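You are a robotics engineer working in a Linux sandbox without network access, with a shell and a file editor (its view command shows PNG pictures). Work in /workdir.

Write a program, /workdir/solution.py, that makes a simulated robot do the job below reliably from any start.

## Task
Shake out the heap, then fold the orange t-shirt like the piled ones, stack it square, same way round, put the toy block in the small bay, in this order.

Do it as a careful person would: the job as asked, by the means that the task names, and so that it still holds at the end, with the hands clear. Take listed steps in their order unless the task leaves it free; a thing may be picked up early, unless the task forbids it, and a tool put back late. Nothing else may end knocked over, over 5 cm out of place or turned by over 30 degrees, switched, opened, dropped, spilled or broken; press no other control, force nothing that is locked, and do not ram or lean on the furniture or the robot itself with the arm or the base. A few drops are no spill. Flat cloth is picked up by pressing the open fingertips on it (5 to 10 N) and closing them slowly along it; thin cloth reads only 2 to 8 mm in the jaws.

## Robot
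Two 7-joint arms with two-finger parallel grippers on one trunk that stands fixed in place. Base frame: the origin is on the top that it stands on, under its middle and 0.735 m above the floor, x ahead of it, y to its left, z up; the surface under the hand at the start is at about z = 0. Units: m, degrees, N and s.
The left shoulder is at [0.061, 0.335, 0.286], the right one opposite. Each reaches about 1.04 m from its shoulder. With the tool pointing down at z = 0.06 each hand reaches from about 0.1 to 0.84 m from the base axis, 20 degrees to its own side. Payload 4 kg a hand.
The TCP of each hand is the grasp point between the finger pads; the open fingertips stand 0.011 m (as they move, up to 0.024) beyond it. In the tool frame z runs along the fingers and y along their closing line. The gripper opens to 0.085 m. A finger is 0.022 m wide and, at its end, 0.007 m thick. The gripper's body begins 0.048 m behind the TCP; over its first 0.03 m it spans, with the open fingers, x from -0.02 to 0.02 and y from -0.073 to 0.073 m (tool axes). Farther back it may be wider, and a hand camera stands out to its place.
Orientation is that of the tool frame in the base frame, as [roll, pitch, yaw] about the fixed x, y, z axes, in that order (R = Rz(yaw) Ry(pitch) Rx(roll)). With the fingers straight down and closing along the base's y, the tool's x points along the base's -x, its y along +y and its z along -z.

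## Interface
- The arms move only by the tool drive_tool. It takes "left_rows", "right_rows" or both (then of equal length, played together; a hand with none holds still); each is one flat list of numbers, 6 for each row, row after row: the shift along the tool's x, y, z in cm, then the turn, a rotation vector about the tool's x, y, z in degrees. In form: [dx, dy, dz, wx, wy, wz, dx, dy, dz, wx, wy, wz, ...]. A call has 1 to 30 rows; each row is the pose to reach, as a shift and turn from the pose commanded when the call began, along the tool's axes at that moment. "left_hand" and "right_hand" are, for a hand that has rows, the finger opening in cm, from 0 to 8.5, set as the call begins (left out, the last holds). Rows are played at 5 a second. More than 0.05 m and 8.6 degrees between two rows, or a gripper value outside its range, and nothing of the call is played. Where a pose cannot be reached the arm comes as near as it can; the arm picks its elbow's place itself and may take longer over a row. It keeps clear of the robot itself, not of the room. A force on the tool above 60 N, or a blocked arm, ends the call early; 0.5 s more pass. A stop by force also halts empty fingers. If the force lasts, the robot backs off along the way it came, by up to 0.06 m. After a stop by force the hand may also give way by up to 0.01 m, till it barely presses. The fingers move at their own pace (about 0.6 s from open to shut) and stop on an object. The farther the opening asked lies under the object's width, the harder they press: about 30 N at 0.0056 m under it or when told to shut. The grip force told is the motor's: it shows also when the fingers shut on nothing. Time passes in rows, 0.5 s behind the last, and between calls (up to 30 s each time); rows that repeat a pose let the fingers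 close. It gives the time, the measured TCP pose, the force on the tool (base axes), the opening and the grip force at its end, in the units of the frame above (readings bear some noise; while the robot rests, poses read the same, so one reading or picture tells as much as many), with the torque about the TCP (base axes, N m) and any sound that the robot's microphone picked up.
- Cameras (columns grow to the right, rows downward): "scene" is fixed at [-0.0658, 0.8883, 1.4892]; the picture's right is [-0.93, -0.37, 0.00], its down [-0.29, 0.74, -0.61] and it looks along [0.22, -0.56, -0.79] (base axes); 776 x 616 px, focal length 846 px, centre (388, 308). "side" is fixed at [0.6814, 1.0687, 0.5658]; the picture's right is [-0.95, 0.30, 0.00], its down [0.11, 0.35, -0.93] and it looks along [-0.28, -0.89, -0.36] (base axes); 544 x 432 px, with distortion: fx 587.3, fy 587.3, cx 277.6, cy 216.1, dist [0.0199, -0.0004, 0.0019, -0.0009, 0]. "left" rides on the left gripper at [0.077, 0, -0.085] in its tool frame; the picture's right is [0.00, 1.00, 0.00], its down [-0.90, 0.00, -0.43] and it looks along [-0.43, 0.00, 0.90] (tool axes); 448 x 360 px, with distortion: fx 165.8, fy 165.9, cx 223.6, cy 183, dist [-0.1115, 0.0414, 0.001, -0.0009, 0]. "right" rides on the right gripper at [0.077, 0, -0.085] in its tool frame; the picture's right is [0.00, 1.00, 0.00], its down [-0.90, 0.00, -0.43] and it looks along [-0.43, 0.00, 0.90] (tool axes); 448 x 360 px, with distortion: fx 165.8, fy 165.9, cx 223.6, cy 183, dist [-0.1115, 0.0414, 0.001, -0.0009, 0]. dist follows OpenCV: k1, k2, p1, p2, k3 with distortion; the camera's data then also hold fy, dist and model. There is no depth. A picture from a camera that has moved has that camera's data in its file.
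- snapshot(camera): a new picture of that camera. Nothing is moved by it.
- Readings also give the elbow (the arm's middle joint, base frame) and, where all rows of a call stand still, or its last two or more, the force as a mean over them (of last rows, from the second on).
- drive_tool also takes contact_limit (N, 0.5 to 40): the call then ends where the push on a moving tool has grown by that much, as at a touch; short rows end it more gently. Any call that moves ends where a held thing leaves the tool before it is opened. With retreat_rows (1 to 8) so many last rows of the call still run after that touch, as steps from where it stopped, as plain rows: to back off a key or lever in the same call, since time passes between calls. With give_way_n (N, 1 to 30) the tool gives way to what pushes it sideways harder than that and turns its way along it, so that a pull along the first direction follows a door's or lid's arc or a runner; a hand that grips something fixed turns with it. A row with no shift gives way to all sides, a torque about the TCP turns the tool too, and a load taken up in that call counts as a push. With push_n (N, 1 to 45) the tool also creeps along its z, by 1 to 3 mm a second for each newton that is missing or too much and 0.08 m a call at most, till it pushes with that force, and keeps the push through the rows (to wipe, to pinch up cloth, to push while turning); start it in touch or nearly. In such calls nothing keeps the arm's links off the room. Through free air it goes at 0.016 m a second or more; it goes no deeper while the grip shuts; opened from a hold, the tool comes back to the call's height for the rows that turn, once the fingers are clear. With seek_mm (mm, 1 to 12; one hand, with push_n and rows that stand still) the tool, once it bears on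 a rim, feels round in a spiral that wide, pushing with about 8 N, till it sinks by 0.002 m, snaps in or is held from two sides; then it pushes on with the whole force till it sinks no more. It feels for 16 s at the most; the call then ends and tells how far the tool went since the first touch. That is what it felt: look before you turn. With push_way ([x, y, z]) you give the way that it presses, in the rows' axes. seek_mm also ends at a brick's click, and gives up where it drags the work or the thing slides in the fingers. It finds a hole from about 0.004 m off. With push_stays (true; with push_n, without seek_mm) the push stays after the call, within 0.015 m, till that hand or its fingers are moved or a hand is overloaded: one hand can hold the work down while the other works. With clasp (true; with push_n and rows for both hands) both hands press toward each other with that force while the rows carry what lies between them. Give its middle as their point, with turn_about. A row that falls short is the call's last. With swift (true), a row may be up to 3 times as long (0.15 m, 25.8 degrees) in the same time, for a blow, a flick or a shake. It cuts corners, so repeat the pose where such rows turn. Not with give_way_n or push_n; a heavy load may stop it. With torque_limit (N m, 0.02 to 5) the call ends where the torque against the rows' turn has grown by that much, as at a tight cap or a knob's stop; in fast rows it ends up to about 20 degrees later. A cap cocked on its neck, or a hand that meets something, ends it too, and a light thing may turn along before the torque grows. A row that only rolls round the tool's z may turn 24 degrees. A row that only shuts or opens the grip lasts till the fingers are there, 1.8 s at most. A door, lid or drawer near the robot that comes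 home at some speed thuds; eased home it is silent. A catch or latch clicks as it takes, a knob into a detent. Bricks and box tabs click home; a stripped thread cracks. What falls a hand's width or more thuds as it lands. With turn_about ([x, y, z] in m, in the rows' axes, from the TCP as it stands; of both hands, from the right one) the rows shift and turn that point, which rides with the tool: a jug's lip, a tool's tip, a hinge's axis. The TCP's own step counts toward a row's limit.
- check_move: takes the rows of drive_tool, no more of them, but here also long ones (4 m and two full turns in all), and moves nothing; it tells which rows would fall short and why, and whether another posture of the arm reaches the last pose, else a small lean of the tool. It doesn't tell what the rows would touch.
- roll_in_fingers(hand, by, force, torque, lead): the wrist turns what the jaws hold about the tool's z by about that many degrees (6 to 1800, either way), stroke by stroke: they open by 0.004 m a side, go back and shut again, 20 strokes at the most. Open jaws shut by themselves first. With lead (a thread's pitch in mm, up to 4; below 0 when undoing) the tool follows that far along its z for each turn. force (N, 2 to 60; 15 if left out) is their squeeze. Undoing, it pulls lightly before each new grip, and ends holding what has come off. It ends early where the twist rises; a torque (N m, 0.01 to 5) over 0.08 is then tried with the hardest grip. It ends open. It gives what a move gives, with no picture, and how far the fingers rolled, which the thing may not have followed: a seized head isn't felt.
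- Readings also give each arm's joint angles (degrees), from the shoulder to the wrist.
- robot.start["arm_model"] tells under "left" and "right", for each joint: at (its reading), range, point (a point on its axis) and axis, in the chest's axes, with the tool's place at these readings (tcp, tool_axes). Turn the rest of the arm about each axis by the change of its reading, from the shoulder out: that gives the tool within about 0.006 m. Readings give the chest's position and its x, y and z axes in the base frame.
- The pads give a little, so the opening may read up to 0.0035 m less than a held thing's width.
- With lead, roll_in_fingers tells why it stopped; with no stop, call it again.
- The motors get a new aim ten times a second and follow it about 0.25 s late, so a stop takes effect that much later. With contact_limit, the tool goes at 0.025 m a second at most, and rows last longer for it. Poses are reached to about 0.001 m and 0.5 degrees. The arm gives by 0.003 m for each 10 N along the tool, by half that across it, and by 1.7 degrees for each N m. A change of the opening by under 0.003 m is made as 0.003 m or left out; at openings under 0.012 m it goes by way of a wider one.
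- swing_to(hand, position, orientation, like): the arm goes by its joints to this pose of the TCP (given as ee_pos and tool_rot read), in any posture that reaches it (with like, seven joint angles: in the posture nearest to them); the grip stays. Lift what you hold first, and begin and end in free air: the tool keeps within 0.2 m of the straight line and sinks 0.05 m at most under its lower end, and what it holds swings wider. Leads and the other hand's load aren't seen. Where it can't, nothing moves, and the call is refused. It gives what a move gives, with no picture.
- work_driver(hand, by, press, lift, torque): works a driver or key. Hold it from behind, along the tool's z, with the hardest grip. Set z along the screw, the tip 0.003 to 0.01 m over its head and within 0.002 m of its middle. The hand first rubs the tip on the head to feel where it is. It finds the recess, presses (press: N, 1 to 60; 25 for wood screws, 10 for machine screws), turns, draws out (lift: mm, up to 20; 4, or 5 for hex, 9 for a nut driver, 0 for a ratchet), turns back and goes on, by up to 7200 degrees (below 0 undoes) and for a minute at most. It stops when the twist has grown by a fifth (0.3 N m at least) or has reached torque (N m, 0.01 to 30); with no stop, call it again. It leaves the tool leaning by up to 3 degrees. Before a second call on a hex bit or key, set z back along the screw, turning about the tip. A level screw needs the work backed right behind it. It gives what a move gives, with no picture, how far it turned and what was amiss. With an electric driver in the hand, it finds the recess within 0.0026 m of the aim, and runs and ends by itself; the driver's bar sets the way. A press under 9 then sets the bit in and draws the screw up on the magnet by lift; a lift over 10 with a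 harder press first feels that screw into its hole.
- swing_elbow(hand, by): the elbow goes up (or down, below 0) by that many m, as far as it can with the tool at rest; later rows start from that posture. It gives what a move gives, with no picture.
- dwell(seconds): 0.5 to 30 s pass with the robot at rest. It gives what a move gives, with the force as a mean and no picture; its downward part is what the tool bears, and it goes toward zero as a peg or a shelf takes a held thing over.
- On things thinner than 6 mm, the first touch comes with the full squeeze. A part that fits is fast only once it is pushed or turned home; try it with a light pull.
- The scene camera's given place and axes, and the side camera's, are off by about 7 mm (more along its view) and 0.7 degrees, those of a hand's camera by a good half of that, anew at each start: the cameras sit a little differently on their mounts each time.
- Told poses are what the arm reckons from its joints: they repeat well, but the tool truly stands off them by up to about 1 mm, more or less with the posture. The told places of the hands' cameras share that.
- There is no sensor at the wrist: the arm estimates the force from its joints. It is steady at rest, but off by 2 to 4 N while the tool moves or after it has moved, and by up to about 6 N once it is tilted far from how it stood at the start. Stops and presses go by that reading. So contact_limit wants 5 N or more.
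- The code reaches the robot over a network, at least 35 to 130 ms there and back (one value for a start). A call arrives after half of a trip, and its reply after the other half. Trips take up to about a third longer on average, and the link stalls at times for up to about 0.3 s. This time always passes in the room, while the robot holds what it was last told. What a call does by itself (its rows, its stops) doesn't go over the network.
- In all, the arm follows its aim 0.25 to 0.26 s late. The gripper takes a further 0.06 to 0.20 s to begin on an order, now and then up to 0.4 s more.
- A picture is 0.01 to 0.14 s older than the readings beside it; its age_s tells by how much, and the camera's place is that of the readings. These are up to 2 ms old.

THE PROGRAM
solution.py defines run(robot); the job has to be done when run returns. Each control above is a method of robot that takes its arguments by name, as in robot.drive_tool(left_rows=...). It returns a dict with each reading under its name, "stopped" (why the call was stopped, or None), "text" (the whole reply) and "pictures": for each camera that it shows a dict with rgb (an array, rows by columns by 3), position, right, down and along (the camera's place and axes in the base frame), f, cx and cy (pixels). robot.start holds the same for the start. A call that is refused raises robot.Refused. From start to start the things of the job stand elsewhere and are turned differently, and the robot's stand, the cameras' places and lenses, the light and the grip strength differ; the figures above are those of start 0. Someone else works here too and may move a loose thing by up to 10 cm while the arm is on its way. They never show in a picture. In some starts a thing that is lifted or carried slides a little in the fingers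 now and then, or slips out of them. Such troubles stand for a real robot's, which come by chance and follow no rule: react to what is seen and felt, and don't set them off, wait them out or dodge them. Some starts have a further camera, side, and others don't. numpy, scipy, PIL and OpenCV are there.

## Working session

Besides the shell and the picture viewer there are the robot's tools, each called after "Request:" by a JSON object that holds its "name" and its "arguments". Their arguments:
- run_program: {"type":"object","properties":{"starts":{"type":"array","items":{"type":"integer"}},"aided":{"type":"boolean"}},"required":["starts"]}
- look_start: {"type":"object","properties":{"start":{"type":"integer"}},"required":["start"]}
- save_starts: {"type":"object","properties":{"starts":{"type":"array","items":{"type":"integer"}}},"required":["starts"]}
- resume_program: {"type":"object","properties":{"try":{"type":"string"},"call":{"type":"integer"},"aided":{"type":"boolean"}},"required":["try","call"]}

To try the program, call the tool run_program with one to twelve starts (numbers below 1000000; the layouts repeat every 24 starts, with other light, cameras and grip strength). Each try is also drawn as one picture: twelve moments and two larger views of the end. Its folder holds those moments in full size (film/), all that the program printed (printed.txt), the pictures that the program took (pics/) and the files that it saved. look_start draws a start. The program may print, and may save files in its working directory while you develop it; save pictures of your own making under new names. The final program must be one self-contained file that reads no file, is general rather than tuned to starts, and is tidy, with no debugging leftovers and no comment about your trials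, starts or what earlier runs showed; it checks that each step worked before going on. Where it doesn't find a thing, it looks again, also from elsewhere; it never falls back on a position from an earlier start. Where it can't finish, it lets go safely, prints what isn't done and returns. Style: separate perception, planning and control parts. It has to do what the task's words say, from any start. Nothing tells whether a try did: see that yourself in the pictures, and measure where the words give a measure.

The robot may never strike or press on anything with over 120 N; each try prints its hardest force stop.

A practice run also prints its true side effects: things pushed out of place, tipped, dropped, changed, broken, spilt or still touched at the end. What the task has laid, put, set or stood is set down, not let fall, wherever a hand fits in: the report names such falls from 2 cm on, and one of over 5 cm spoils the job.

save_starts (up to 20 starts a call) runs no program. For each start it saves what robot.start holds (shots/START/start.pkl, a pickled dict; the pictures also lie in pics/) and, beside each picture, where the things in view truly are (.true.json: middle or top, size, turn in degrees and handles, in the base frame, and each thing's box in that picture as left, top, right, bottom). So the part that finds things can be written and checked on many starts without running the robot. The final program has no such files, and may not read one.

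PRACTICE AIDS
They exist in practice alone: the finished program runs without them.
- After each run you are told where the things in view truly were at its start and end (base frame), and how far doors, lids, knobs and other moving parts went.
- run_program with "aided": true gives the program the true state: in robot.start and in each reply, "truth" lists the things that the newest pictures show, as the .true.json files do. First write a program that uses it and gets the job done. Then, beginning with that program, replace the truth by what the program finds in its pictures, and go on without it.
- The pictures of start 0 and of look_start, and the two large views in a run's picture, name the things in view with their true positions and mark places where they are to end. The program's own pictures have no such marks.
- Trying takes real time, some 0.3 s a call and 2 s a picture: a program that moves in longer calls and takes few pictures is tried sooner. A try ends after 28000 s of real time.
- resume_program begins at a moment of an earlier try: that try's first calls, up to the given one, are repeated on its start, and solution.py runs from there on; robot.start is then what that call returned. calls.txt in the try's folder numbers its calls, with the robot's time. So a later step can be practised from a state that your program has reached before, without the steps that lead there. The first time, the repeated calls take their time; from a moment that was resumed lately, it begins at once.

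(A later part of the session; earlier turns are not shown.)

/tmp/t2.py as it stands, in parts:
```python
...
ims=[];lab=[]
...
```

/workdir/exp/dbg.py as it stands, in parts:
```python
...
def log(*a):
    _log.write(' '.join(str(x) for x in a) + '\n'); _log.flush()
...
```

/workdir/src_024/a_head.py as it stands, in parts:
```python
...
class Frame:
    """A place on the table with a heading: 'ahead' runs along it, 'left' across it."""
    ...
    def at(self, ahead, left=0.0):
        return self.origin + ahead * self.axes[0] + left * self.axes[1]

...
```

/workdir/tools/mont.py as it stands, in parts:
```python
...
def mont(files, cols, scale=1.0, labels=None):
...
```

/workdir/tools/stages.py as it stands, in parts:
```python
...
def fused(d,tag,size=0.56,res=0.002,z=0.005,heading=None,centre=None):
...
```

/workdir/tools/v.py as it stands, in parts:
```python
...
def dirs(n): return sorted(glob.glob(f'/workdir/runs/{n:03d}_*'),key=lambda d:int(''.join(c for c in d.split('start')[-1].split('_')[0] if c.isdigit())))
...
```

View /workdir/out/a.png

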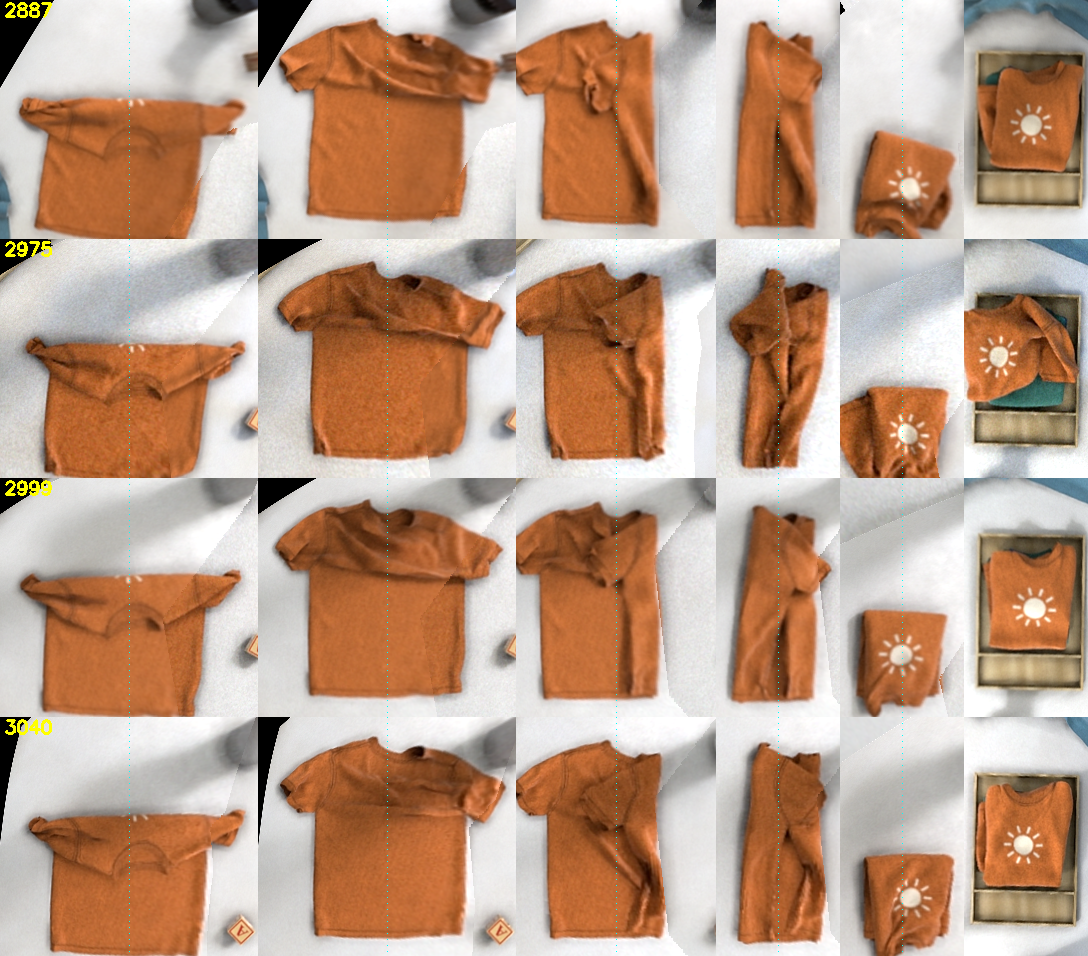

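```bash
cd /workdir; cat tools/s.py tools/stages.py | head -80; cat tools/seq.py; ls runs/024_start3060/ | head -50
```

```text
from tools.v import *
import json,time
def mod(parts=('a_head','b_see')):
    g={}; exec(compile(''.join(open(f'/workdir/src/{p}.py').read() for p in parts),'src','exec'),g)
    import types; return types.SimpleNamespace(**g)
def truth(i):
    T={}
    for f in glob.glob(f'/workdir/shots/{i}/pics/*.true.json'):
        for t in json.load(open(f))['things']: T[t['name']]=t
    return T
def start(i): return pk(f'/workdir/shots/{i}/start.pkl')
"""python -m tools.stages RUN tags [starts]: overhead views of the shirt at the tagged looks."""
from tools.s import *
S=mod()
def fused(d,tag,size=0.56,res=0.002,z=0.005,heading=None,centre=None):
    P=[pk(f) for f in sorted(glob.glob(f'{d}/{tag}_left.pkl')+glob.glob(f'{d}/{tag}_right.pkl'))]
    if not P: return None
    V=[S.View(p,0.03) for p in P]
    if centre is None:
        m=S.find_cloth(V,S.TABLE_GRID,z); centre=S.TABLE_GRID.points[m].mean(0) if m is not None else np.mean([p['position'][:2] for p in P],0)
    if heading is None: heading=S.heading_of(P[0]['position']-P[1]['position'])-90 if len(P)>1 else 0
    size=np.broadcast_to(size,2)
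    g=S.Grid(S.Box(centre,heading,*size),res); X=np.dstack([g.points,np.full(g.points.shape[:2],z)]); out=np.zeros(X.shape); best=np.full(X.shape[:2],9.)
    for v in V:
        u,w=v.project(X); im=cv2.remap(v.camera['rgb'].astype(np.float32),u,w,cv2.INTER_CUBIC)*np.median(v.image/(v.camera['rgb']+4.),axis=(0,1))
        dist=np.linalg.norm(X-v.position,axis=2)+(cv2.remap(v.clear,u,w,cv2.INTER_LINEAR)<0.99)-0.15*(v is V[-1]); k=dist<best; out[k]=im[k]; best=np.minimum(best,dist)
    return np.ascontiguousarray(np.clip(out*235,0,255).astype(np.uint8)[::-1,::-1,::-1])
if __name__=='__main__':
    run=int(sys.argv[1]); tags=sys.argv[2].split(','); res=float(sys.argv[3]); cols=int(sys.argv[4]); only=sys.argv[5:]
    ims=[];lab=[]
    for t in tags:
        for d in dirs(run):
            n=d.split('start')[-1]
            if only and n not in only: continue
            small=t[:2] in ('s4','s5','he')
            o=fused(d,t,0.34 if small else 0.54,res*(0.34/0.54 if small else 1),z=0.06 if t[:2]=='s5' else 0.015 if t[:2]=='s4' else 0.005)
            if o is not None: ims.append(o); lab.append(n+' '+t)
    cv2.imwrite('out/a.png',mont(ims,cols,1.0,lab))
"""python -m tools.seq RUN starts..: open shirt, one side folded, strip and packet, side by side"""
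from tools.s import *
from tools.stages import fused
import re,ast
S=mod()
def looks(d):
    out=[];truth=None;name=None
    for l in open(d+'/log.txt'):
        if l.startswith('  truth'):
            m=re.match(r'  truth (\[.*?\]) (\[\[.*?\]\]) (\[.*?\]) (\S+) (\S+) (.*)',l); truth=[np.array(ast.literal_eval(x)) for x in m.groups()]
        if ' snap ' in l: name=l.split()[-1].split('_')[0]
        if re.match(r'= is_(spread True|narrow|halved)',l): out.append((l.strip(),name,truth))
    return out
if __name__=='__main__':
  ims=[];lab=[];res=0.0016
  for d in dirs(int(sys.argv[1])):
    n=d.split('start')[-1]
    if sys.argv[2:] and n not in sys.argv[2:]: continue
    Ls=looks(d); m=re.search(r'True \[(.*?)\] (\S+)',Ls[0][0]); F=S.Frame(np.array(m[1].split(),float),float(m[2])); row=[]; seen=set()
    for l,name,t in Ls:
        if name in seen: continue
        seen.add(name); k=len(row); w=(0.52,0.42,0.3,0.3)[min(k,3)]; c=F.at(-0.2,-0.06*(k==1))
        o=fused(d,name,(0.5,w),res,(0.004,0.006,0.008,0.02)[min(k,3)],F.heading,c); H,W=o.shape[:2]; G=S.Frame(c,F.heading)
        for s in (1,-1):
            x=int(W/2-G.local(F.at(0,s*0.09))[1]/res); cv2.line(o,(x,0),(x,H),(0,255,255),1)
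        for q,col in [(t[2],(0,255,0))]+[(q,(255,0,0)) for q in t[1][:2]]+[(q,(255,255,0)) for q in t[1][2:]]:
            a,b=G.local(q); cv2.circle(o,(int(W/2-b/res),int(H/2-a/res)),3,col,1,cv2.LINE_AA)
        row.append(o)
    o=np.hstack(row[:4]); ims.append(cv2.copyMakeBorder(o,0,0,0,max(0,965-o.shape[1]),cv2.BORDER_CONSTANT)[:,:965]); lab.append(n)
  cv2.imwrite('out/a.png',mont(ims,2,1.0,lab))
calls.txt
close_left.pkl
close_right.pkl
closeb_left.pkl
closeb_right.pkl
film
film.png
log.txt
pics
printed.txt
s1_left.pkl
s1_right.pkl
s1b_left.pkl
s1b_right.pkl
s1c_left.pkl
s1c_right.pkl
s1d_left.pkl
s1d_right.pkl
s1e_left.pkl
s1e_right.pkl
s1f_left.pkl
s1f_right.pkl
s1g_left.pkl
s1g_right.pkl
s1h_left.pkl
s1h_right.pkl
s1i_left.pkl
s1i_right.pkl
s1j_left.pkl
s1j_right.pkl
s1k_left.pkl
s1k_right.pkl
s1l_left.pkl
s1l_right.pkl
s1m_left.pkl
s1m_right.pkl
s1n_left.pkl
s1n_right.pkl
s1o_left.pkl
s1o_right.pkl
solution.py
sv_left.pkl
sv_right.pkl
svb_right.pkl
```

```bash
cd /workdir; python -m tools.stages 24 s1,s1b,s1c,close,s1d,s1e,s1f,s1g,closeb,s1h,s1i,s1j 0.0019 4 3060; grep -n -A22 "^flap strain" runs/024_start3060/log.txt | cut -c1-250
```

```text
126:flap strain 0 choices 3 clear 3
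127-   #32 check_move 17 {} t None real 1 None
128-      check every row is in reach
129-     l 60:-3,-5 60:-1,-2 60:0,0 60:0,0 60:0,0 60:0,0 60:0,0* 60:-5,2 60:-2,1 60:1,0 60:4,-2 60:-2,2 60:-4,-8 60:-4,-8 60:-4,-8 60:-9,-16 60:-9,-16
130-     r -119:3,5 -119:1,2 -119:0,0 -119:0,0 -119:0,0 -119:0,0 -119:0,0* -119:-5,2 -119:-11,6 -119:-8,5 -119:-14,8 -119:-20,12 -119:-17,11 -119:-3,15 -119:-3,15 -119:-12,20 -119:-21,24
131-     elbows_up False 
132-   #33 drive_tool 9 {'left_hand': 2.8, 'right_hand': 2.8} t 79.0 real 7 None
133-      l [0.4696, 0.1979, 0.03] [0.0, 1.1, 1.9] w 0.0275 0.2 [ 12  40  -9 109  11  31 -88]
134-      r [0.4042, -0.0125, 0.03] [0.8, -0.5, 1.9] w 0.0275 0.1 [  45   43    4  102   -4   36 -158]
135-      off [-0.5  0.2  0. ] [-0.1  0.   0. ]
136-   #34 drive_tool 1 {'left_hand': 0, 'right_hand': 0} t 84.6 real 83 None
137-      l [0.4695, 0.1974, 0.0312] [-0.4, 1.0, 3.6] w 0.0027 42.4 [ 12  40  -9 109  11  31 -88]
138-      r [0.404, -0.0124, 0.0305] [0.2, 0.0, 2.4] w 0.0036 10.9 [  45   42    4  102   -4   36 -158]
139-      off [-0.6 -0.3  1.2] [-0.3  0.1  0.5]
140-   #35 drive_tool 6 {} t 86.4 real 49 None
141-      l [0.3668, 0.2411, 0.0821] [0.0, -1.4, 1.8] w 0.0027 42.7 [ 10  24  -7 130   6  24 -83]
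142-      r [0.2809, 0.0395, 0.0943] [0.0, 0.5, 0.1] w 0.0032 11.4 [  47   34   -4  106  -15   43 -159]
143-      off [-0.4 -0.2  0.4] [ 0.3 -0.  -0.4]
144-   #36 drive_tool 5 {} t 88.0 real 41 None
145-      l [0.3095, 0.2697, 0.0316] [-0.2, -2.2, 4.8] w 0.0027 42.9 [ -9  33 -17 138   4  14 -70]
146-      r [0.2069, 0.0706, 0.0297] [-1.3, 1.0, 3.8] w 0.0032 11.0 [  46   42  -13  112  -24   29 -154]
147-      off [ 0.6 -0.3  1.2] [0.7 0.  0.6]
148-   #37 drive_tool 8 {'left_hand': 2.0, 'right_hand': 2.0} t 90.4 real 24 None
```

View /workdir/out/a.png

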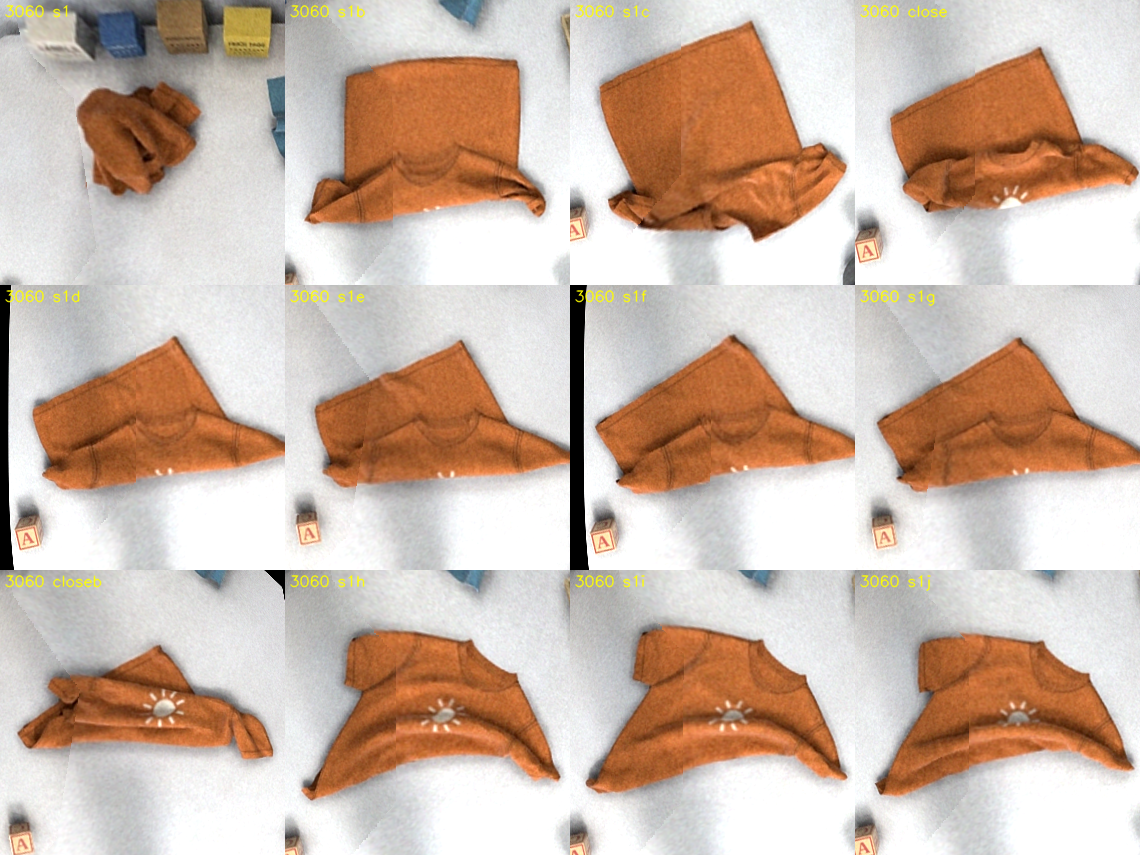

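```bash
cd /workdir; for f in 10 11 16 17 18 19 22; do echo "--- $f"; cat exp/vary$f.py; done; for d in src_009 src_014 src_018; do echo "--- $d"; grep -n -A12 "^def open_collar" $d/c_plan.py; done; ls runs | cut -d_ -f1 | sort | uniq -c | tr '\n' ' '; cat tools/collar.py | head -40
```

```text
--- 10

def VARY(k):
    V = [(-1, 12, .04, .026, .001, .008, 15, 0), (-1, 12, .04, .026, .001, .012, 25, 1), (-1, 0, .04, .03, .004, .008, 15, 1), (-1, 20, .035, .022, .002, .008, 25, 0),
         (-1, 12, .05, .036, .001, .012, 5, 0), (-1, 20, .04, .028, .003, .012, 15, 2), (-1, 8, .035, .02, .002, .006, 25, 2), (-1, 12, .04, .03, .005, .010, 15, 1),
         (1, 12, .05, .038, .001, .010, 15, 0), (1, 15, .06, .048, .001, .012, 5, 0), (1, 20, .045, .034, .002, .010, 15, 1), (1, 10, .055, .043, -.001, .012, 5, 1)][k]
    for n, v in zip('end tilt open bite press land lean'.split(), V): TUNE['carry_' + n] = v
    TUNE['carry_stroke'] = (((0, 0), (0.002, 0), (0.02, 0.004), (0.035, 0.05)), ((0, 0), (0.002, 0), (0.02, 0.012), (0.03, 0.05)), ((0, 0), (0.002, 0), (0.006, 0.05)))[V[7]]
--- 11

def VARY(k):
    TUNE['flap_press'], TUNE['flap_tilt'] = ((0.006, 0), (0.0075, 0), (0.005, 6))[k % 3]
    TUNE['creases'] = ({1: (0.085, 0.087), -1: (0.082, 0.068)}, {1: (0.080, 0.082), -1: (0.078, 0.066)}, {1: (0.082, 0.082), -1: (0.082, 0.073)})[k // 4]
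--- 16

FLAPS = [(0.005, 6, 0.006, 0.04, 0), (0.006, 0, 0.018, 0.03, 0), (0.005, 12, 0.004, 0.04, 0), (0.005, 0, 0.014, 0.035, 1),
         (0.006, 6, 0.011, 0.026, 0), (0.003, 0, 0.022, 0.03, 0)]
def VARY(k):
    global K; K = k
def _run(robot):
    job = Job(robot)
    if job.persist(job.is_surveyed, job.survey, 3): return
    flaps = 0
    for step in range(11):
        try:
            TUNE['flap'] = FLAPS[(K + flaps) % 6]
            if job.is_spread():
                if flaps >= 3: break
                job.place = Frame(job.laid.at(-0.19), job.laid.heading); TAP.tag = 'close'
                job.move(close_collar(job.sleeves)); job.is_spread()
                TAP.tag = 'again'; job.move([shake_again(job.sleeves, job.laid)])
            else:
                if job.sleeves.apart and not job.sleeves.shoulders_out and job.shirt and job.shirt.is_even(job.sleeves, 0.24) and find_seams(job.views, job.shirt.top):
                    flaps += 1; log('FLAP', FLAPS.index(TUNE['flap']))
                job.spread()
        except job.troubles as e:
            log('SETBACK', e); job.views = None; job.arms.let_go()
--- 17

def VARY(k):
    TUNE['flap'] = ((0.006, 0, 0.018, 0.03), (0.006, 0, 0.014, 0.026), (0.006, -6, 0.016, 0.03))[k % 3]
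    TUNE['creases'] = ({1: (0.085, 0.087), -1: (0.082, 0.068)}, {1: (0.087, 0.087), -1: (0.086, 0.072)})[k // 6]
--- 18

def VARY(k):
    TUNE['lift'] = (0.22, 0.29)[k % 2]
    TUNE['overhang'], TUNE['carry_pinch'] = ((0.018, (0.003, 12, 0.014, 0.05)), (0.008, (0.003, 12, 0.010, 0.042)), (0.026, (0.003, 12, 0.018, 0.058)))[k // 2 % 3]
--- 19

def VARY(k):
    TUNE['wipe'] = (None, (0.002, 0.05, 0.04), (-0.001, 0.05, 0.04))[k % 3]
    if k % 3: TUNE['drawn'] = 0.025
    TUNE['creases'], TUNE['cuff_down'] = (({1: (0.088, 0.082), -1: (0.086, 0.062)}, 0.0), ({1: (0.088, 0.082), -1: (0.086, 0.062)}, 0.035))[k // 6]
--- 22

def VARY(k):
    TUNE['cuff_land'] = (0.007, 0.013)[k % 2]
--- src_009
254:def open_collar(shirt, crease, press):
255-    """Turn back the shoulders, which lie folded over the crease onto the shirt's back."""
256-    flat = {hand: shirt.at(-SHOULDER_LENGTH, SIDE[hand] * TUNE["flap_half"]) for hand in HANDS}
257-    grips = {hand: crease.at(*(crease.local(flat[hand]) * (-1, 1) - (0.024, 0))) for hand in HANDS}
258-    ends = {hand: flat[hand] + (0.012 - TUNE["flap_drag"]) * shirt.axes[0] for hand in HANDS}
259-    rise = {hand: 0.3 * np.linalg.norm(ends[hand] - grips[hand]) for hand in HANDS}
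260-    return [turn_over(grips, ends, headings, press, 0.005, rise, TUNE["flap_stroke"], end_lean=10)
261-            for headings in crosswise(shirt.heading)]
262-
263-
264-def fold_side(shirt, sign, hem_reach, cuff):
265-    """Fold one side with its sleeve over the back; either hand may take the hem."""
266-    choices = []
--- src_014
267:def open_collar(shirt, seams):
268-    """Turn back the shoulders, which lie folded over onto the shirt's back, and draw the shirt smooth."""
269-    grips = {hand: seams[hand] - 0.006 * shirt.axes[0] for hand in HANDS}
270-    ends = {hand: shirt.at(-0.378 - DRAWN, SHOULDER_GRIP * SIDE[hand]) for hand in HANDS}
271-    rise = {hand: 0.3 * np.linalg.norm(ends[hand] - grips[hand]) for hand in HANDS}
272-    stroke = ((0, 0), (0.002, 0), (0.026, 0.004), (0.036, 0.05))
273-    return [turn_over(grips, ends, headings, TUNE["flap_press"], 0.005, rise, stroke, TUNE["flap_tilt"], 10, 0.04)
274-            for headings in crosswise(shirt.heading)]
275-
276-
277-def fold_side(shirt, sign, hem, cuff, neck):
278-    """Fold one side with its sleeve over the back; either hand may take the hem."""
279-    at_hem, at_neck = TUNE["creases"][sign]
--- src_018
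298:def open_collar(shirt, seams):
299-    """Turn back the shoulders, which lie folded over onto the shirt's back, and draw the shirt smooth."""
300-    press, tilt, inset, opening = TUNE["flap"]
301-    grips = {hand: seams[hand] - inset * shirt.axes[0] for hand in HANDS}
302-    ends = {hand: shirt.at(2 * inset - SHOULDER_LINE - DRAWN, SHOULDER_GRIP * SIDE[hand]) for hand in HANDS}
303-    rise = {hand: 0.3 * np.linalg.norm(ends[hand] - grips[hand]) for hand in HANDS}
304-    return [turn_over(grips, ends, headings, press, 0.005, rise, STROKE, tilt, 10, opening) for headings in crosswise(shirt.heading)]
305-
306-
307-def draw_out(shirt, shoulders):
308-    """Lift the upper half by the shoulders, so that its pleats fall out, and draw it straight."""
309-    reach, top = SHOULDER_LINE - 0.009, TUNE["lift"]
310-    path = [(0.04 - reach, 0.05), (top / 2 - reach - 0.015, top / 2), (top - reach - 0.03, top), (0.09 - reach, 0.65 * top),
      1 003       2 004       2 005       8 006       6 007       6 008      12 009      12 010      12 014       1 015      12 016      12 017      12 018      12 019       1 020       4 021      12 022      12 023      12 024 """python -m tools.collar RUN..: what predicts where the collar ends up"""
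from tools.s import *
from tools.stages import fused
import re,ast
S=mod(); R=[]
def V(d,tag,cal,hands=S.HANDS): return [S.View(pk(f'{d}/{tag}_{h}.pkl'),0.02,cal[h]) for h in hands]
def sun(v,box,z):
    g=S.Grid(box,0.002); p=S.Plan(v,g,z); m=g.morph((p.red<0.2)&(p.light>0.6),cv2.MORPH_OPEN,0.006); b=g.blobs(m,0.0005,0.003)
    return g.points[b[0]].mean(0) if b else np.full(2,np.nan)
def front_collar(v,P,z):
    g=S.Grid(S.Box(P.at(0.05),P.heading,0.13,0.24),0.001); light=np.log(S.Plan(v,g,z).light); dark=np.clip(cv2.GaussianBlur(light,(0,0),5)-cv2.GaussianBlur(light,(0,0),1),-.05,.05)
    x=np.linspace(-.04,.04,33); a,l,c,s=np.meshgrid(np.arange(0.025,0.09,0.001),np.arange(-.05,.05,.002),(8,11,14),(-.2,-.1,0,.1,.2),indexing='ij')
    pts=np.stack([a[...,None]+c[...,None]*x*x+s[...,None]*x,l[...,None]+x+0*a[...,None]],-1)@P.axes+P.origin; sc=dark[g.index(pts)].mean(-1); k=np.unravel_index(sc.argmax(),sc.shape)
    return l[k]-s[k]/(2*c[k])*0.5,a[k]
for run in sys.argv[1:]:
  for d in dirs(int(run)):
    txt=open(d+'/log.txt').read(); n=d.split('start')[-1]
    m=re.findall(r'= is_spread True \[(.*?)\] (\S+)',txt)
    if not m or 'SETBACK fold' in txt or not os.path.exists(d+'/s5_right.pkl'): continue
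    F=S.Frame(np.array(m[-1][0].split(),float),float(m[-1][1])); c=re.search(r'cal \[(.*?)\] \[(.*?)\]',txt)
    cal=dict(zip(S.HANDS,[np.array(x.split(),float)/1000 for x in c.groups()] if c else [np.zeros(3)]*2))
    T=lambda p:sorted({os.path.basename(f).split('_')[0] for f in glob.glob(f'{d}/{p}*_right.pkl')})
    a=S.Shape(S.cloth_outline(V(d,T('s1')[-1],cal),F.at(-.2),0.004),F); b=S.Shape(S.cloth_outline(V(d,T('s3')[-1],cal),F.at(-.2),0.006),F)
    P=re.findall(r'pile true \[(.*?)\] (\S+)',txt)
    if not P: continue
    P=S.Frame(np.array(P[-1][0].split(),float),float(P[-1][1])); v=V(d,'s5',cal,['right']); o=S.Shape(S.cloth_outline(v,P.origin,0.065),P)
    mid=lambda s,x:(s.side(1,x)+s.side(-1,x))/2; wid=lambda s,x:s.side(1,x)-s.side(-1,x)
    col,ca=front_collar(v[0],P,0.07); sn=P.local(sun(v[0],S.Box(P.origin,P.heading,.14,.13),0.07))
    row=1000*np.array([col-mid(o,.06),sn[1]-mid(o,-.02),0,(a.cuff(1)[1]+a.cuff(-1)[1])/2,mid(a,-.22),mid(b,-.33),mid(b,-.22),mid(b,-.05),wid(b,-.33),wid(b,-.22),wid(b,-.05),wid(o,.06),wid(o,-.07),mid(o,.06)-mid(o,-.07)])
    R.append(row); print(n,' '.join('%4.0f'%x for x in row))
print('     col  sun neck cuff body  s33  s22  s05  w33  w22  w05 wtop wfold skew')
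R=np.array(R); R=R[np.isfinite(R).all(1)]; np.save('/tmp/R.npy',R); print('mean',' '.join('%4.0f'%x for x in R.mean(0))); print('sd  ',' '.join('%4.0f'%x for x in R.std(0)))
def fit(y,xs):
    A=np.c_[R[:,xs],np.ones(len(R))]; k=np.linalg.lstsq(A,R[:,y],rcond=None)[0]; print(y,xs,k.round(2),'res %.1f'%(R[:,y]-A@k).std())
for xs in ([5],[5,2],[5,3],[5,6],[5,4],[5,2,3,4,6]): fit(0,xs)
for xs in ([6],[6,2],[6,3],[6,4]): fit(1,xs)
fit(11,[8]); fit(11,[8,9]); fit(11,[8,9,10]); fit(12,[9]); fit(13,[5,6,7])
```

```bash
cd /workdir; ls runs/018_start*/ | grep -E "^(s1|s2|draw)" | sort | uniq -c; ls -d runs/018* runs/019* | tr '\n' ' '; sed -n 305,320p src_018/c_plan.py; grep -n -B1 -A14 "^def wipe\|^def smooth" src_019/c_plan.py
```

```text
     12 s1_left.pkl
     12 s1_right.pkl
     12 s1b_left.pkl
     12 s1b_right.pkl
     12 s1c_left.pkl
     12 s1c_right.pkl
     12 s1d_left.pkl
     12 s1d_right.pkl
     11 s1e_left.pkl
     11 s1e_right.pkl
     11 s1f_left.pkl
     11 s1f_right.pkl
      2 s1g_left.pkl
      2 s1g_right.pkl
      2 s1h_left.pkl
      2 s1h_right.pkl
      1 s1i_left.pkl
      1 s1i_right.pkl
      1 s1j_left.pkl
      1 s1j_right.pkl
      1 s1k_left.pkl
      1 s1k_right.pkl
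      1 s1l_left.pkl
      1 s1l_right.pkl
      1 s1m_left.pkl
      1 s1m_right.pkl
runs/018_start1747 runs/018_start1774 runs/018_start1783 runs/018_start1823 runs/018_start1832 runs/018_start1854 runs/018_start1882 runs/018_start1900 runs/018_start1935 runs/018_start1957 runs/018_start1968 runs/018_start1995 runs/019_start2023 runs/019_start2063 runs/019_start2074 runs/019_start2096 runs/019_start2131 runs/019_start2158 runs/019_start2160 runs/019_start2187 runs/019_start2213 runs/019_start2244 runs/019_start2270 runs/019_start2297 

def draw_out(shirt, shoulders):
    """Lift the upper half by the shoulders, so that its pleats fall out, and draw it straight."""
    reach, top = SHOULDER_LINE - 0.009, TUNE["lift"]
    path = [(0.04 - reach, 0.05), (top / 2 - reach - 0.015, top / 2), (top - reach - 0.03, top), (0.09 - reach, 0.65 * top),
            (0.015 - reach, 0.07), (-0.01 - reach, 0.025), (-DRAWN - reach, 0.005)]

    def beats(headings):
        def held(ahead, z, lean, grip=None, pace=0.04, firm=(0, 0)):
            return Beat({hand: Way(shirt.at(ahead, SIDE[hand] * (SHOULDER_GRIP + 0.003)), z, headings[hand],
                                   lean * shirt.axes[0], firm) for hand in HANDS}, grip, pace)
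        plan = pinch({hand: Way(shirt.at(ahead + 0.009, left), PRESS, headings[hand])
                      for hand, (ahead, left) in shoulders.items()}, 0.035)
        plan += [held(ahead, z, 10) for ahead, z in path]
        return plan + [held(-DRAWN - reach - length, 0.005 + lift, 10, 0.02 if k == 0 else None, 0.03, (0, 0.5 * (lift < 0.02)))
310-
311:def smooth(shirt, shoulders):
312-    """Wipe the upper layer toward the shoulders with the fingertips, to draw out the pleat that the fold has left."""
313-    z, inside, length = TUNE["wipe"]
314-
315-    def beats(headings):
316-        return [Beat({hand: Way(shirt.at(ahead + inside - moved, left), z + rise, headings[hand], firm=LEVEL if rise < 0.02 else (0, 0))
317-                      for hand, (ahead, left) in shoulders.items()}, grip, pace)
318-                for moved, rise, grip, pace in ((0, 0.06, 0.02, 0.045), (0, 0.012, None, 0.045), (0, 0, None, 0.045),
319-                                                (length, 0, None, 0.015), (length + 0.01, 0.05, None, 0.03))]
320-    return [beats(headings) for headings in crosswise(shirt.heading)]
321-
322-
323-def close_collar(sleeves):
324-    """Fold the shoulders over onto the back, so that they hang on that side when the cuffs are lifted."""
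325-    places = {hand: (sleeves.back(SHOULDER_GRIP * SIDE[hand]), SHOULDER_GRIP * SIDE[hand]) for hand in HANDS}
```

```bash
cd /workdir; python -m tools.stages 18 s1b,s1c,s1d 0.0026 6 1747 1774 1783 1823 1832 1854; cp out/a.png out/b.png; python -m tools.stages 19 s1b,s1c,s1d 0.0026 6 2023 2063 2074 2096 2131 2158
```

```text
(no output)
```

View /workdir/out/b.png

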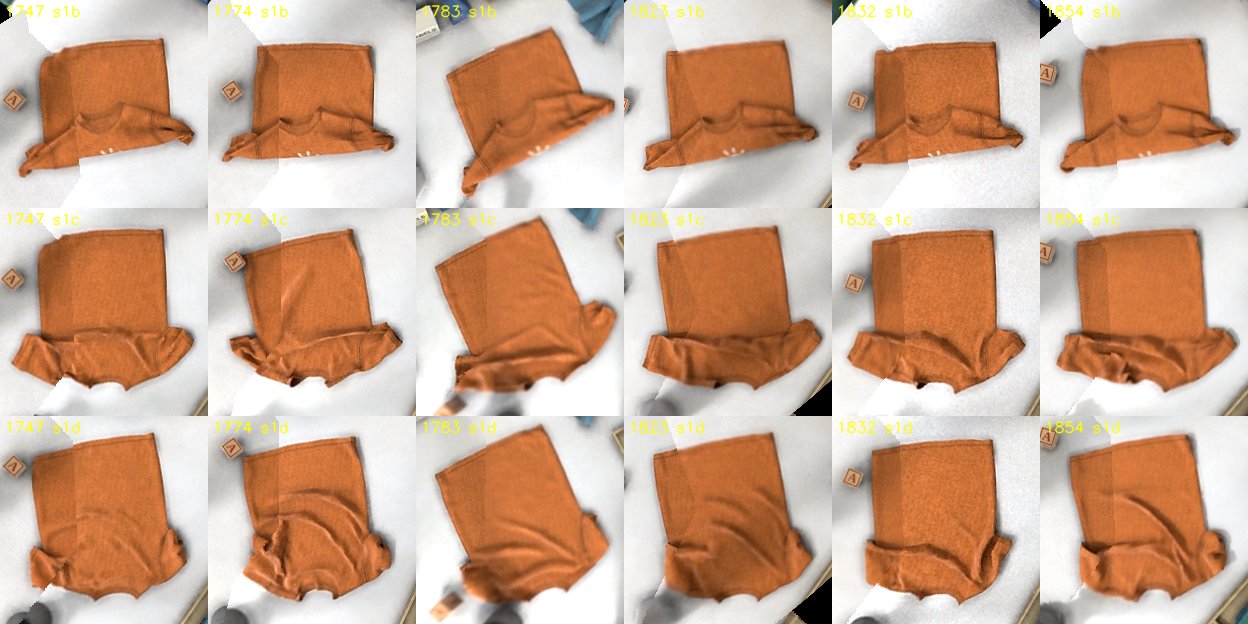

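View /workdir/out/a.png

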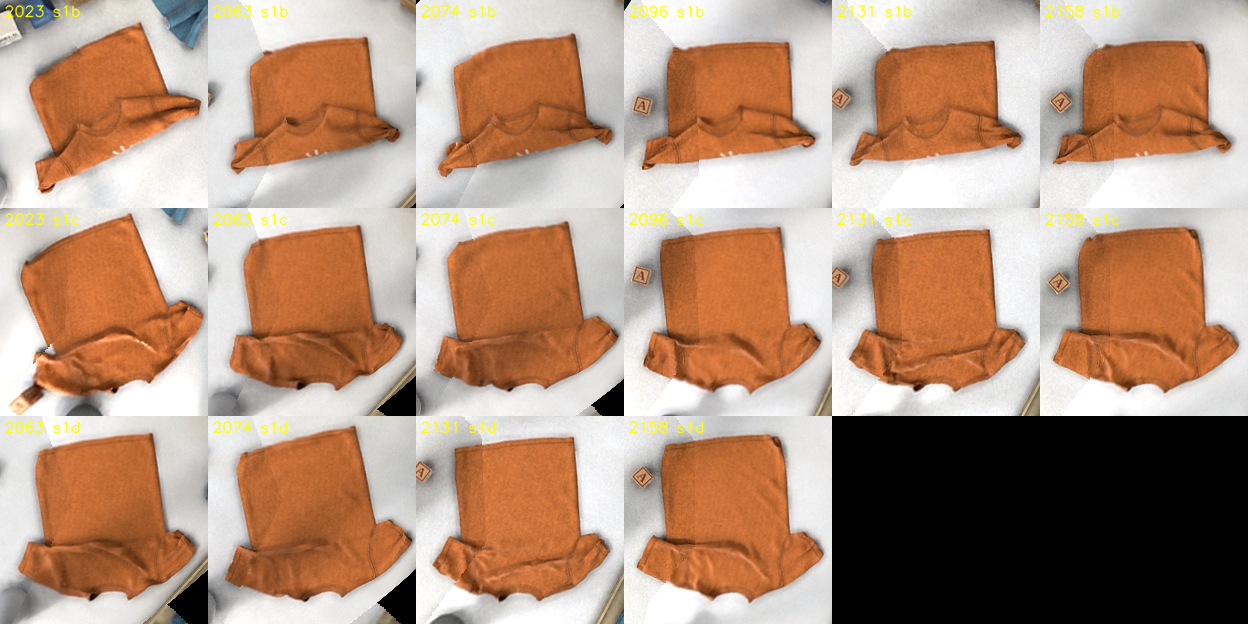

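```bash
cd /workdir; cat > tools/sidefolds.py <<'EOF'
"""python -m tools.sidefolds RUN [starts]: spread, after first side, after second side"""
from tools.s import *
from tools.stages import fused
import re
S=mod(); ims=[]; res=0.002
for d in dirs(int(sys.argv[1])):
    n=d.split('start')[-1]
    if sys.argv[2:] and n not in sys.argv[2:]: continue
    txt=open(d+'/log.txt').read(); m=re.findall(r'= is_spread True \[(.*?)\] (\S+)',txt)
    T=lambda p:sorted({os.path.basename(f).split('_')[0] for f in glob.glob(f'{d}/{p}*_right.pkl')})
    if not m or len(T('s3'))<2: continue
    F=S.Frame(np.array(m[-1][0].split(),float),float(m[-1][1])); row=[]
    for t,w,c in [(T('s1')[-1],.52,0),(T('s3')[0],.38,-0.06),(T('s3')[1],.26,0)]:
        o=fused(d,t,(0.45,w),res,0.006,F.heading+180,F.at(-0.2,c)); W=o.shape[1]
        for l in (-0.09,0.09): o[::6,int(W/2+(l-c)/res)]=(255,255,0)
        row.append(o)
    o=np.hstack(row); cv2.putText(o,'%s/%d %d'%(n,int(n)%24,F.heading),(4,14),0,0.5,(0,0,255),1); ims.append(o)
cv2.imwrite('out/a.png',mont(ims,2,1.0,['']*len(ims)))
EOF
python -m tools.sidefolds 23; cp out/a.png out/b.png; python -m tools.sidefolds 24
```

```text
(no output)
```

View /workdir/out/a.png

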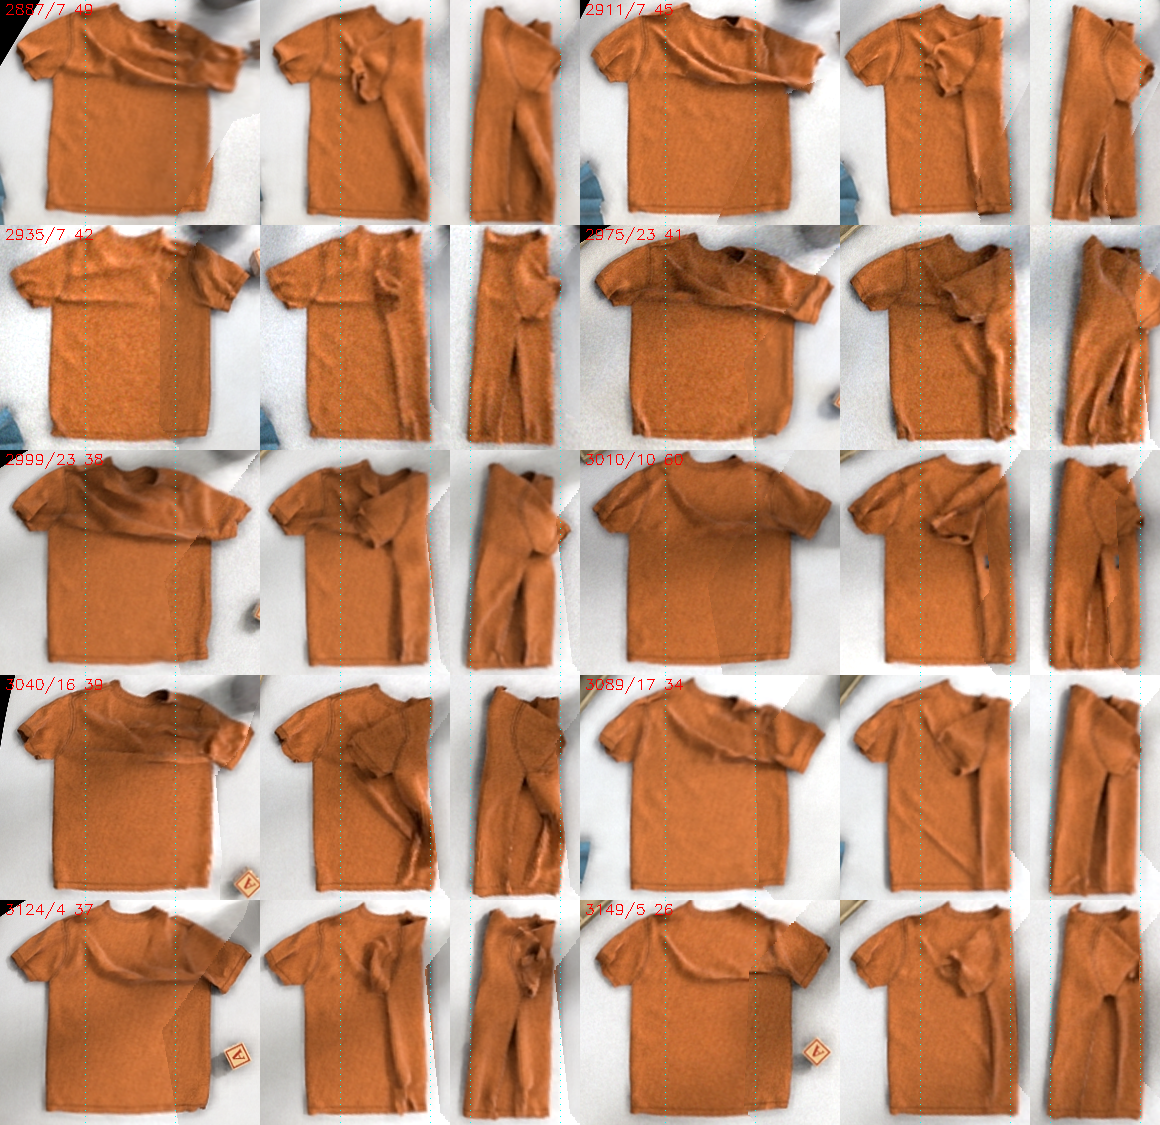

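View /workdir/out/b.png

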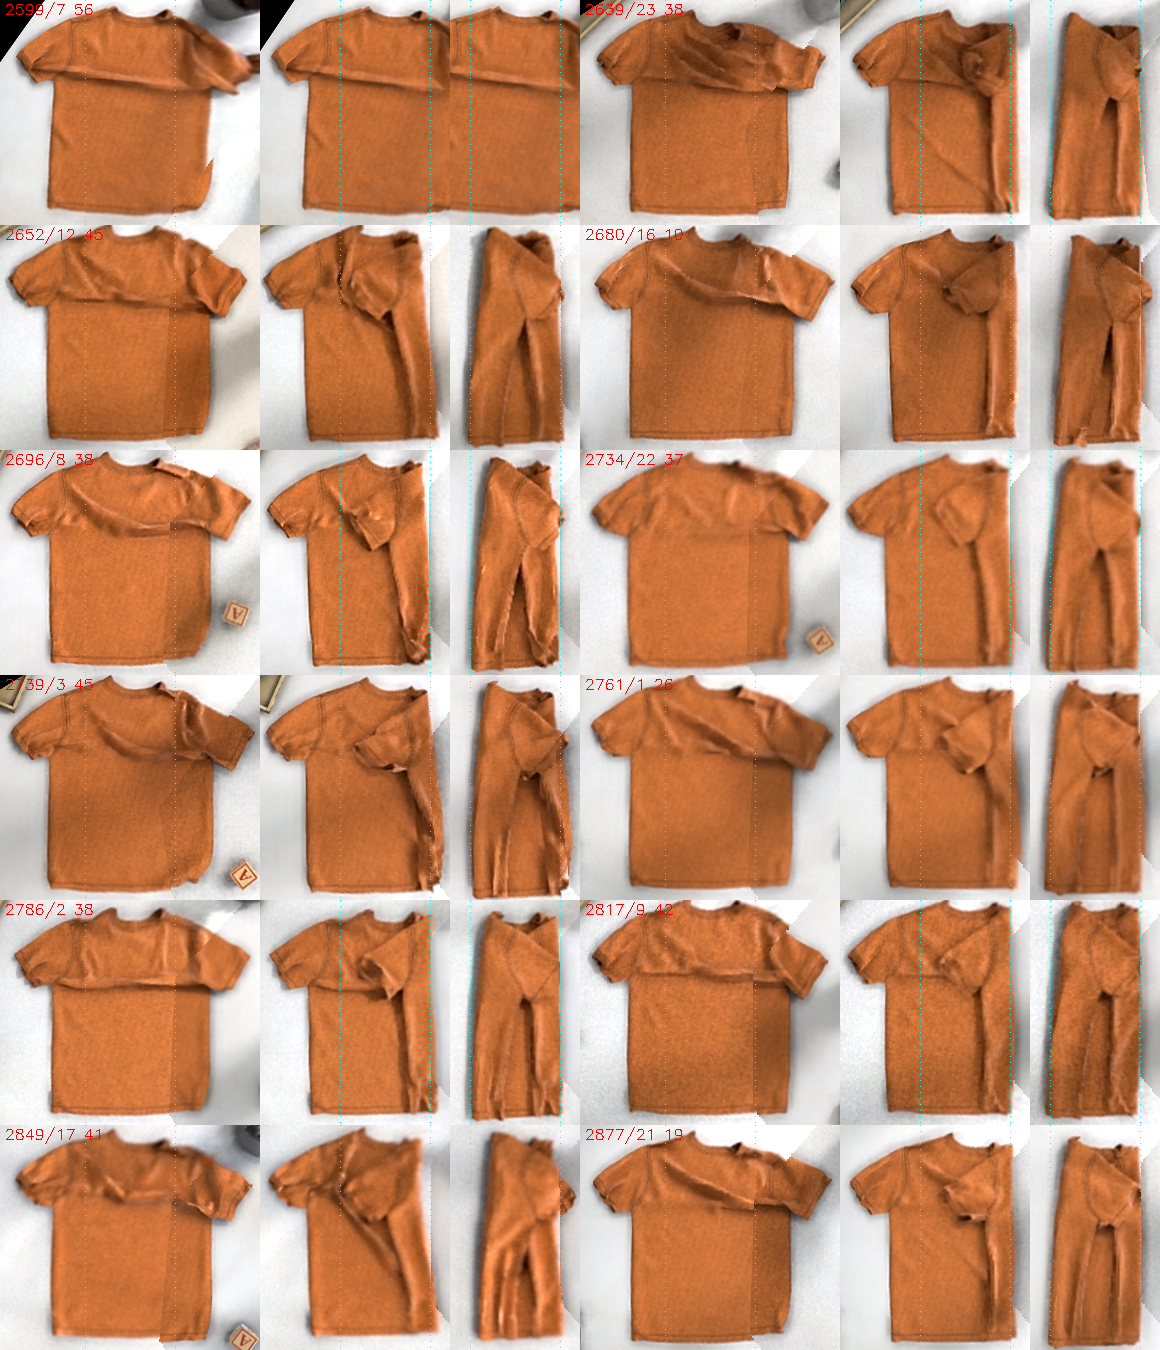

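```bash
cd /workdir; grep -E "^=|SETBACK|strain" runs/024_start2935/log.txt | cut -c1-200 | head -24; python -m tools.stages 24 s1b,s1c,close,s1d,s1e,s1f 0.0019 4 2935 3010; cp out/a.png out/b.png;  for d in runs/016*; do echo $d; grep -E "^= is_spread|FLAP|SETB" $d/log.txt | sed -E 's/cpu.*//; s/= is_spread //' | cut -c1-110; done | head -60
```

```text
sv strain 0 choices 4 clear 4
sv strain 0 choices 2 clear 2
= survey None cal [-0.602 -1.574  1.908] [ 2.1   -1.613 -0.103] wall [0.703 0.186] 44.3 side -0.124 block [0.018 0.148] 63.4 0.031 x 0.031 pile [ 0.563 -0.298] 51.2 0.211 x 0.172 tray [ 0.55  -0.319] 
s1 strain 0 choices 4 clear 4
= is_spread False [0.532 0.214] 46.4 w 0.152 len 0.154 twist -19 False True [-0.145  0.078 -0.083 -0.1  ] cpu 0.1
SETBACK spread the shirt is not in sight
s1 strain 0 choices 4 clear 4
= is_spread False [0.535 0.217] 45.5 w 0.154 len 0.156 twist -20 False True [-0.148  0.076 -0.082 -0.102] cpu 0.1
heap strain 0 choices 1 clear 1
= spread None cpu 0.4
s1 strain 0 choices 4 clear 4
= is_spread False [0.483 0.196] 39.2 w 0.319 len 0.297 twist -5 True False [-0.301  0.227 -0.266 -0.222] cpu 0.1
flap strain 0 choices 3 clear 3
= spread None cpu 0.2
s1 strain 0 choices 4 clear 4
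= is_spread True [0.454 0.185] 42.3 w 0.318 len 0.400 twist 1 True True [-0.325  0.234 -0.331 -0.236] cpu 0.1
= is_narrow False [-0.319  0.235] [-0.319 -0.237] hem 0.156 -0.151 cpu 0.1
side strain 0 choices 18 clear 3
= fold_side None cpu 1.2
s3 strain 0 choices 4 clear 4
= is_narrow False [-0.315  0.075] [-0.318 -0.237] hem 0.085 -0.147 cpu 0.1
side strain 0 choices 18 clear 8
= fold_side None cpu 1.1
s3 strain 0 choices 4 clear 4
runs/016_start1159
False [0.513 0.216] 50.6 w 0.149 len 0.142 twist -17 False True [-0.132  0.08  -0.076 -0.107] 
SETBACK spread stopped in row 10 (left hand): the arm was blocked (upper arm on something outside); the comman
SETBACK stopped in row 10 (left hand): the arm was blocked (upper arm on something outside); the commanded pos
False [0.486 0.275] 51.9 w 0.314 len 0.280 twist -6 True False [-0.302  0.226 -0.255 -0.212] 
FLAP 0
True [0.465 0.239] 50.9 w 0.313 len 0.402 twist -1 True True [-0.316  0.229 -0.309 -0.227] 
False [0.462 0.228] 49.8 w 0.314 len 0.298 twist -2 True False [-0.297  0.235 -0.282 -0.234] 
SETBACK stopped in row 10 (left hand): the arm was blocked; the commanded pose is now the measured one
False [0.455 0.295] 57.0 w 0.318 len 0.301 twist -3 True False [-0.307  0.238 -0.28  -0.241] 
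FLAP 1
True [0.418 0.271] 61.1 w 0.316 len 0.414 twist 0 True True [-0.319  0.227 -0.322 -0.239] 
False [0.409 0.262] 61.7 w 0.318 len 0.295 twist 3 True False [-0.274  0.234 -0.295 -0.236] 
SETBACK stopped in row 10 (left hand): the arm was blocked (upper arm on something outside); the commanded pos
False [0.464 0.299] 55.8 w 0.320 len 0.297 twist -1 True False [-0.298  0.236 -0.286 -0.244] 
FLAP 2
False [0.431 0.055] 36.3 w 0.304 len 0.263 twist -16 True True [-0.236  0.262 -0.104 -0.19 ] 
False [0.367 0.123] 53.8 w 0.368 len 0.163 twist 5 True False [-0.12   0.227 -0.164 -0.242] 
SETBACK spread stopped in row 10 (left hand): the arm was blocked (upper arm on something outside); the comman
SETBACK stopped in row 10 (left hand): the arm was blocked (upper arm on something outside); the commanded pos
False [0.456 0.302] 57.2 w 0.317 len 0.297 twist -1 True False [-0.286  0.236 -0.282 -0.245] 
FLAP 3
False [0.417 0.235] 59.0 w 0.315 len 0.368 twist -1 True True [-0.321  0.23  -0.315 -0.237] 
False [0.403 0.228] 60.3 w 0.317 len 0.283 twist -5 True False [-0.296  0.204 -0.259 -0.228] 
FLAP 4
runs/016_start1199
False [0.648 0.309] 37.0 w 0.182 len 0.129 twist 3 False False [-0.089  0.111 -0.1   -0.116] 
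False [0.583 0.421] 35.4 w 0.317 len 0.278 twist -7 True False [-0.306  0.23  -0.253 -0.214] 
FLAP 1
True [0.53  0.419] 40.7 w 0.318 len 0.382 twist -1 True True [-0.317  0.228 -0.312 -0.231] 
False [0.522 0.414] 40.7 w 0.318 len 0.274 twist -3 True False [-0.307  0.204 -0.282 -0.221] 
False [0.545 0.44 ] 42.0 w 0.323 len 0.281 twist 1 True False [-0.269  0.236 -0.276 -0.244] 
FLAP 2
True [0.5   0.425] 46.1 w 0.322 len 0.398 twist 1 True True [-0.307  0.218 -0.315 -0.24 ] 
False [0.491 0.415] 45.4 w 0.322 len 0.285 twist -2 True False [-0.291  0.193 -0.273 -0.241] 
False [0.534 0.462] 39.2 w 0.321 len 0.288 twist -0 True False [-0.278  0.23  -0.275 -0.241] 
FLAP 3
True [0.472 0.438] 43.9 w 0.319 len 0.378 twist 2 True True [-0.308  0.224 -0.325 -0.233] 
runs/016_start1200
False [ 0.706 -0.015] 14.7 w 0.176 len 0.131 twist -12 False True [-0.104  0.088 -0.058 -0.131] 
False [0.65  0.127] 23.6 w 0.314 len 0.278 twist -4 True False [-0.297  0.234 -0.263 -0.209] 
FLAP 2
False [0.47  0.134] 42.3 w 0.311 len 0.298 twist 9 True True [-0.177  0.217 -0.245 -0.214] 
False [0.488 0.074] 22.4 w 0.352 len 0.187 twist -13 True False [-0.223  0.214 -0.125 -0.222] 
False [0.613 0.154] 27.9 w 0.314 len 0.287 twist -0 True False [-0.276  0.242 -0.272 -0.229] 
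FLAP 3
False [0.506 0.132] 33.2 w 0.316 len 0.352 twist 2 True True [-0.295  0.228 -0.311 -0.223] 
False [0.498 0.126] 33.1 w 0.318 len 0.265 twist -2 True False [-0.266  0.214 -0.254 -0.227] 
FLAP 4
False [0.417 0.096] 36.7 w 0.316 len 0.362 twist 1 True True [-0.302  0.22  -0.311 -0.22 ] 
False [0.404 0.093] 37.0 w 0.319 len 0.276 twist -2 True False [-0.278  0.192 -0.268 -0.215] 
FLAP 5
SETBACK spread a hand fell short of its path
SETBACK a hand fell short of its path
False [0.344 0.077] 44.1 w 0.326 len 0.345 twist 1 True True [-0.29   0.21  -0.3   -0.188] 
False [0.314 0.077] 42.8 w 0.319 len 0.245 twist 9 True False [-0.193  0.168 -0.253 -0.213] 
FLAP 0
SETBACK spread a hand fell short of its path
SETBACK a hand fell short of its path
runs/016_start1227
```

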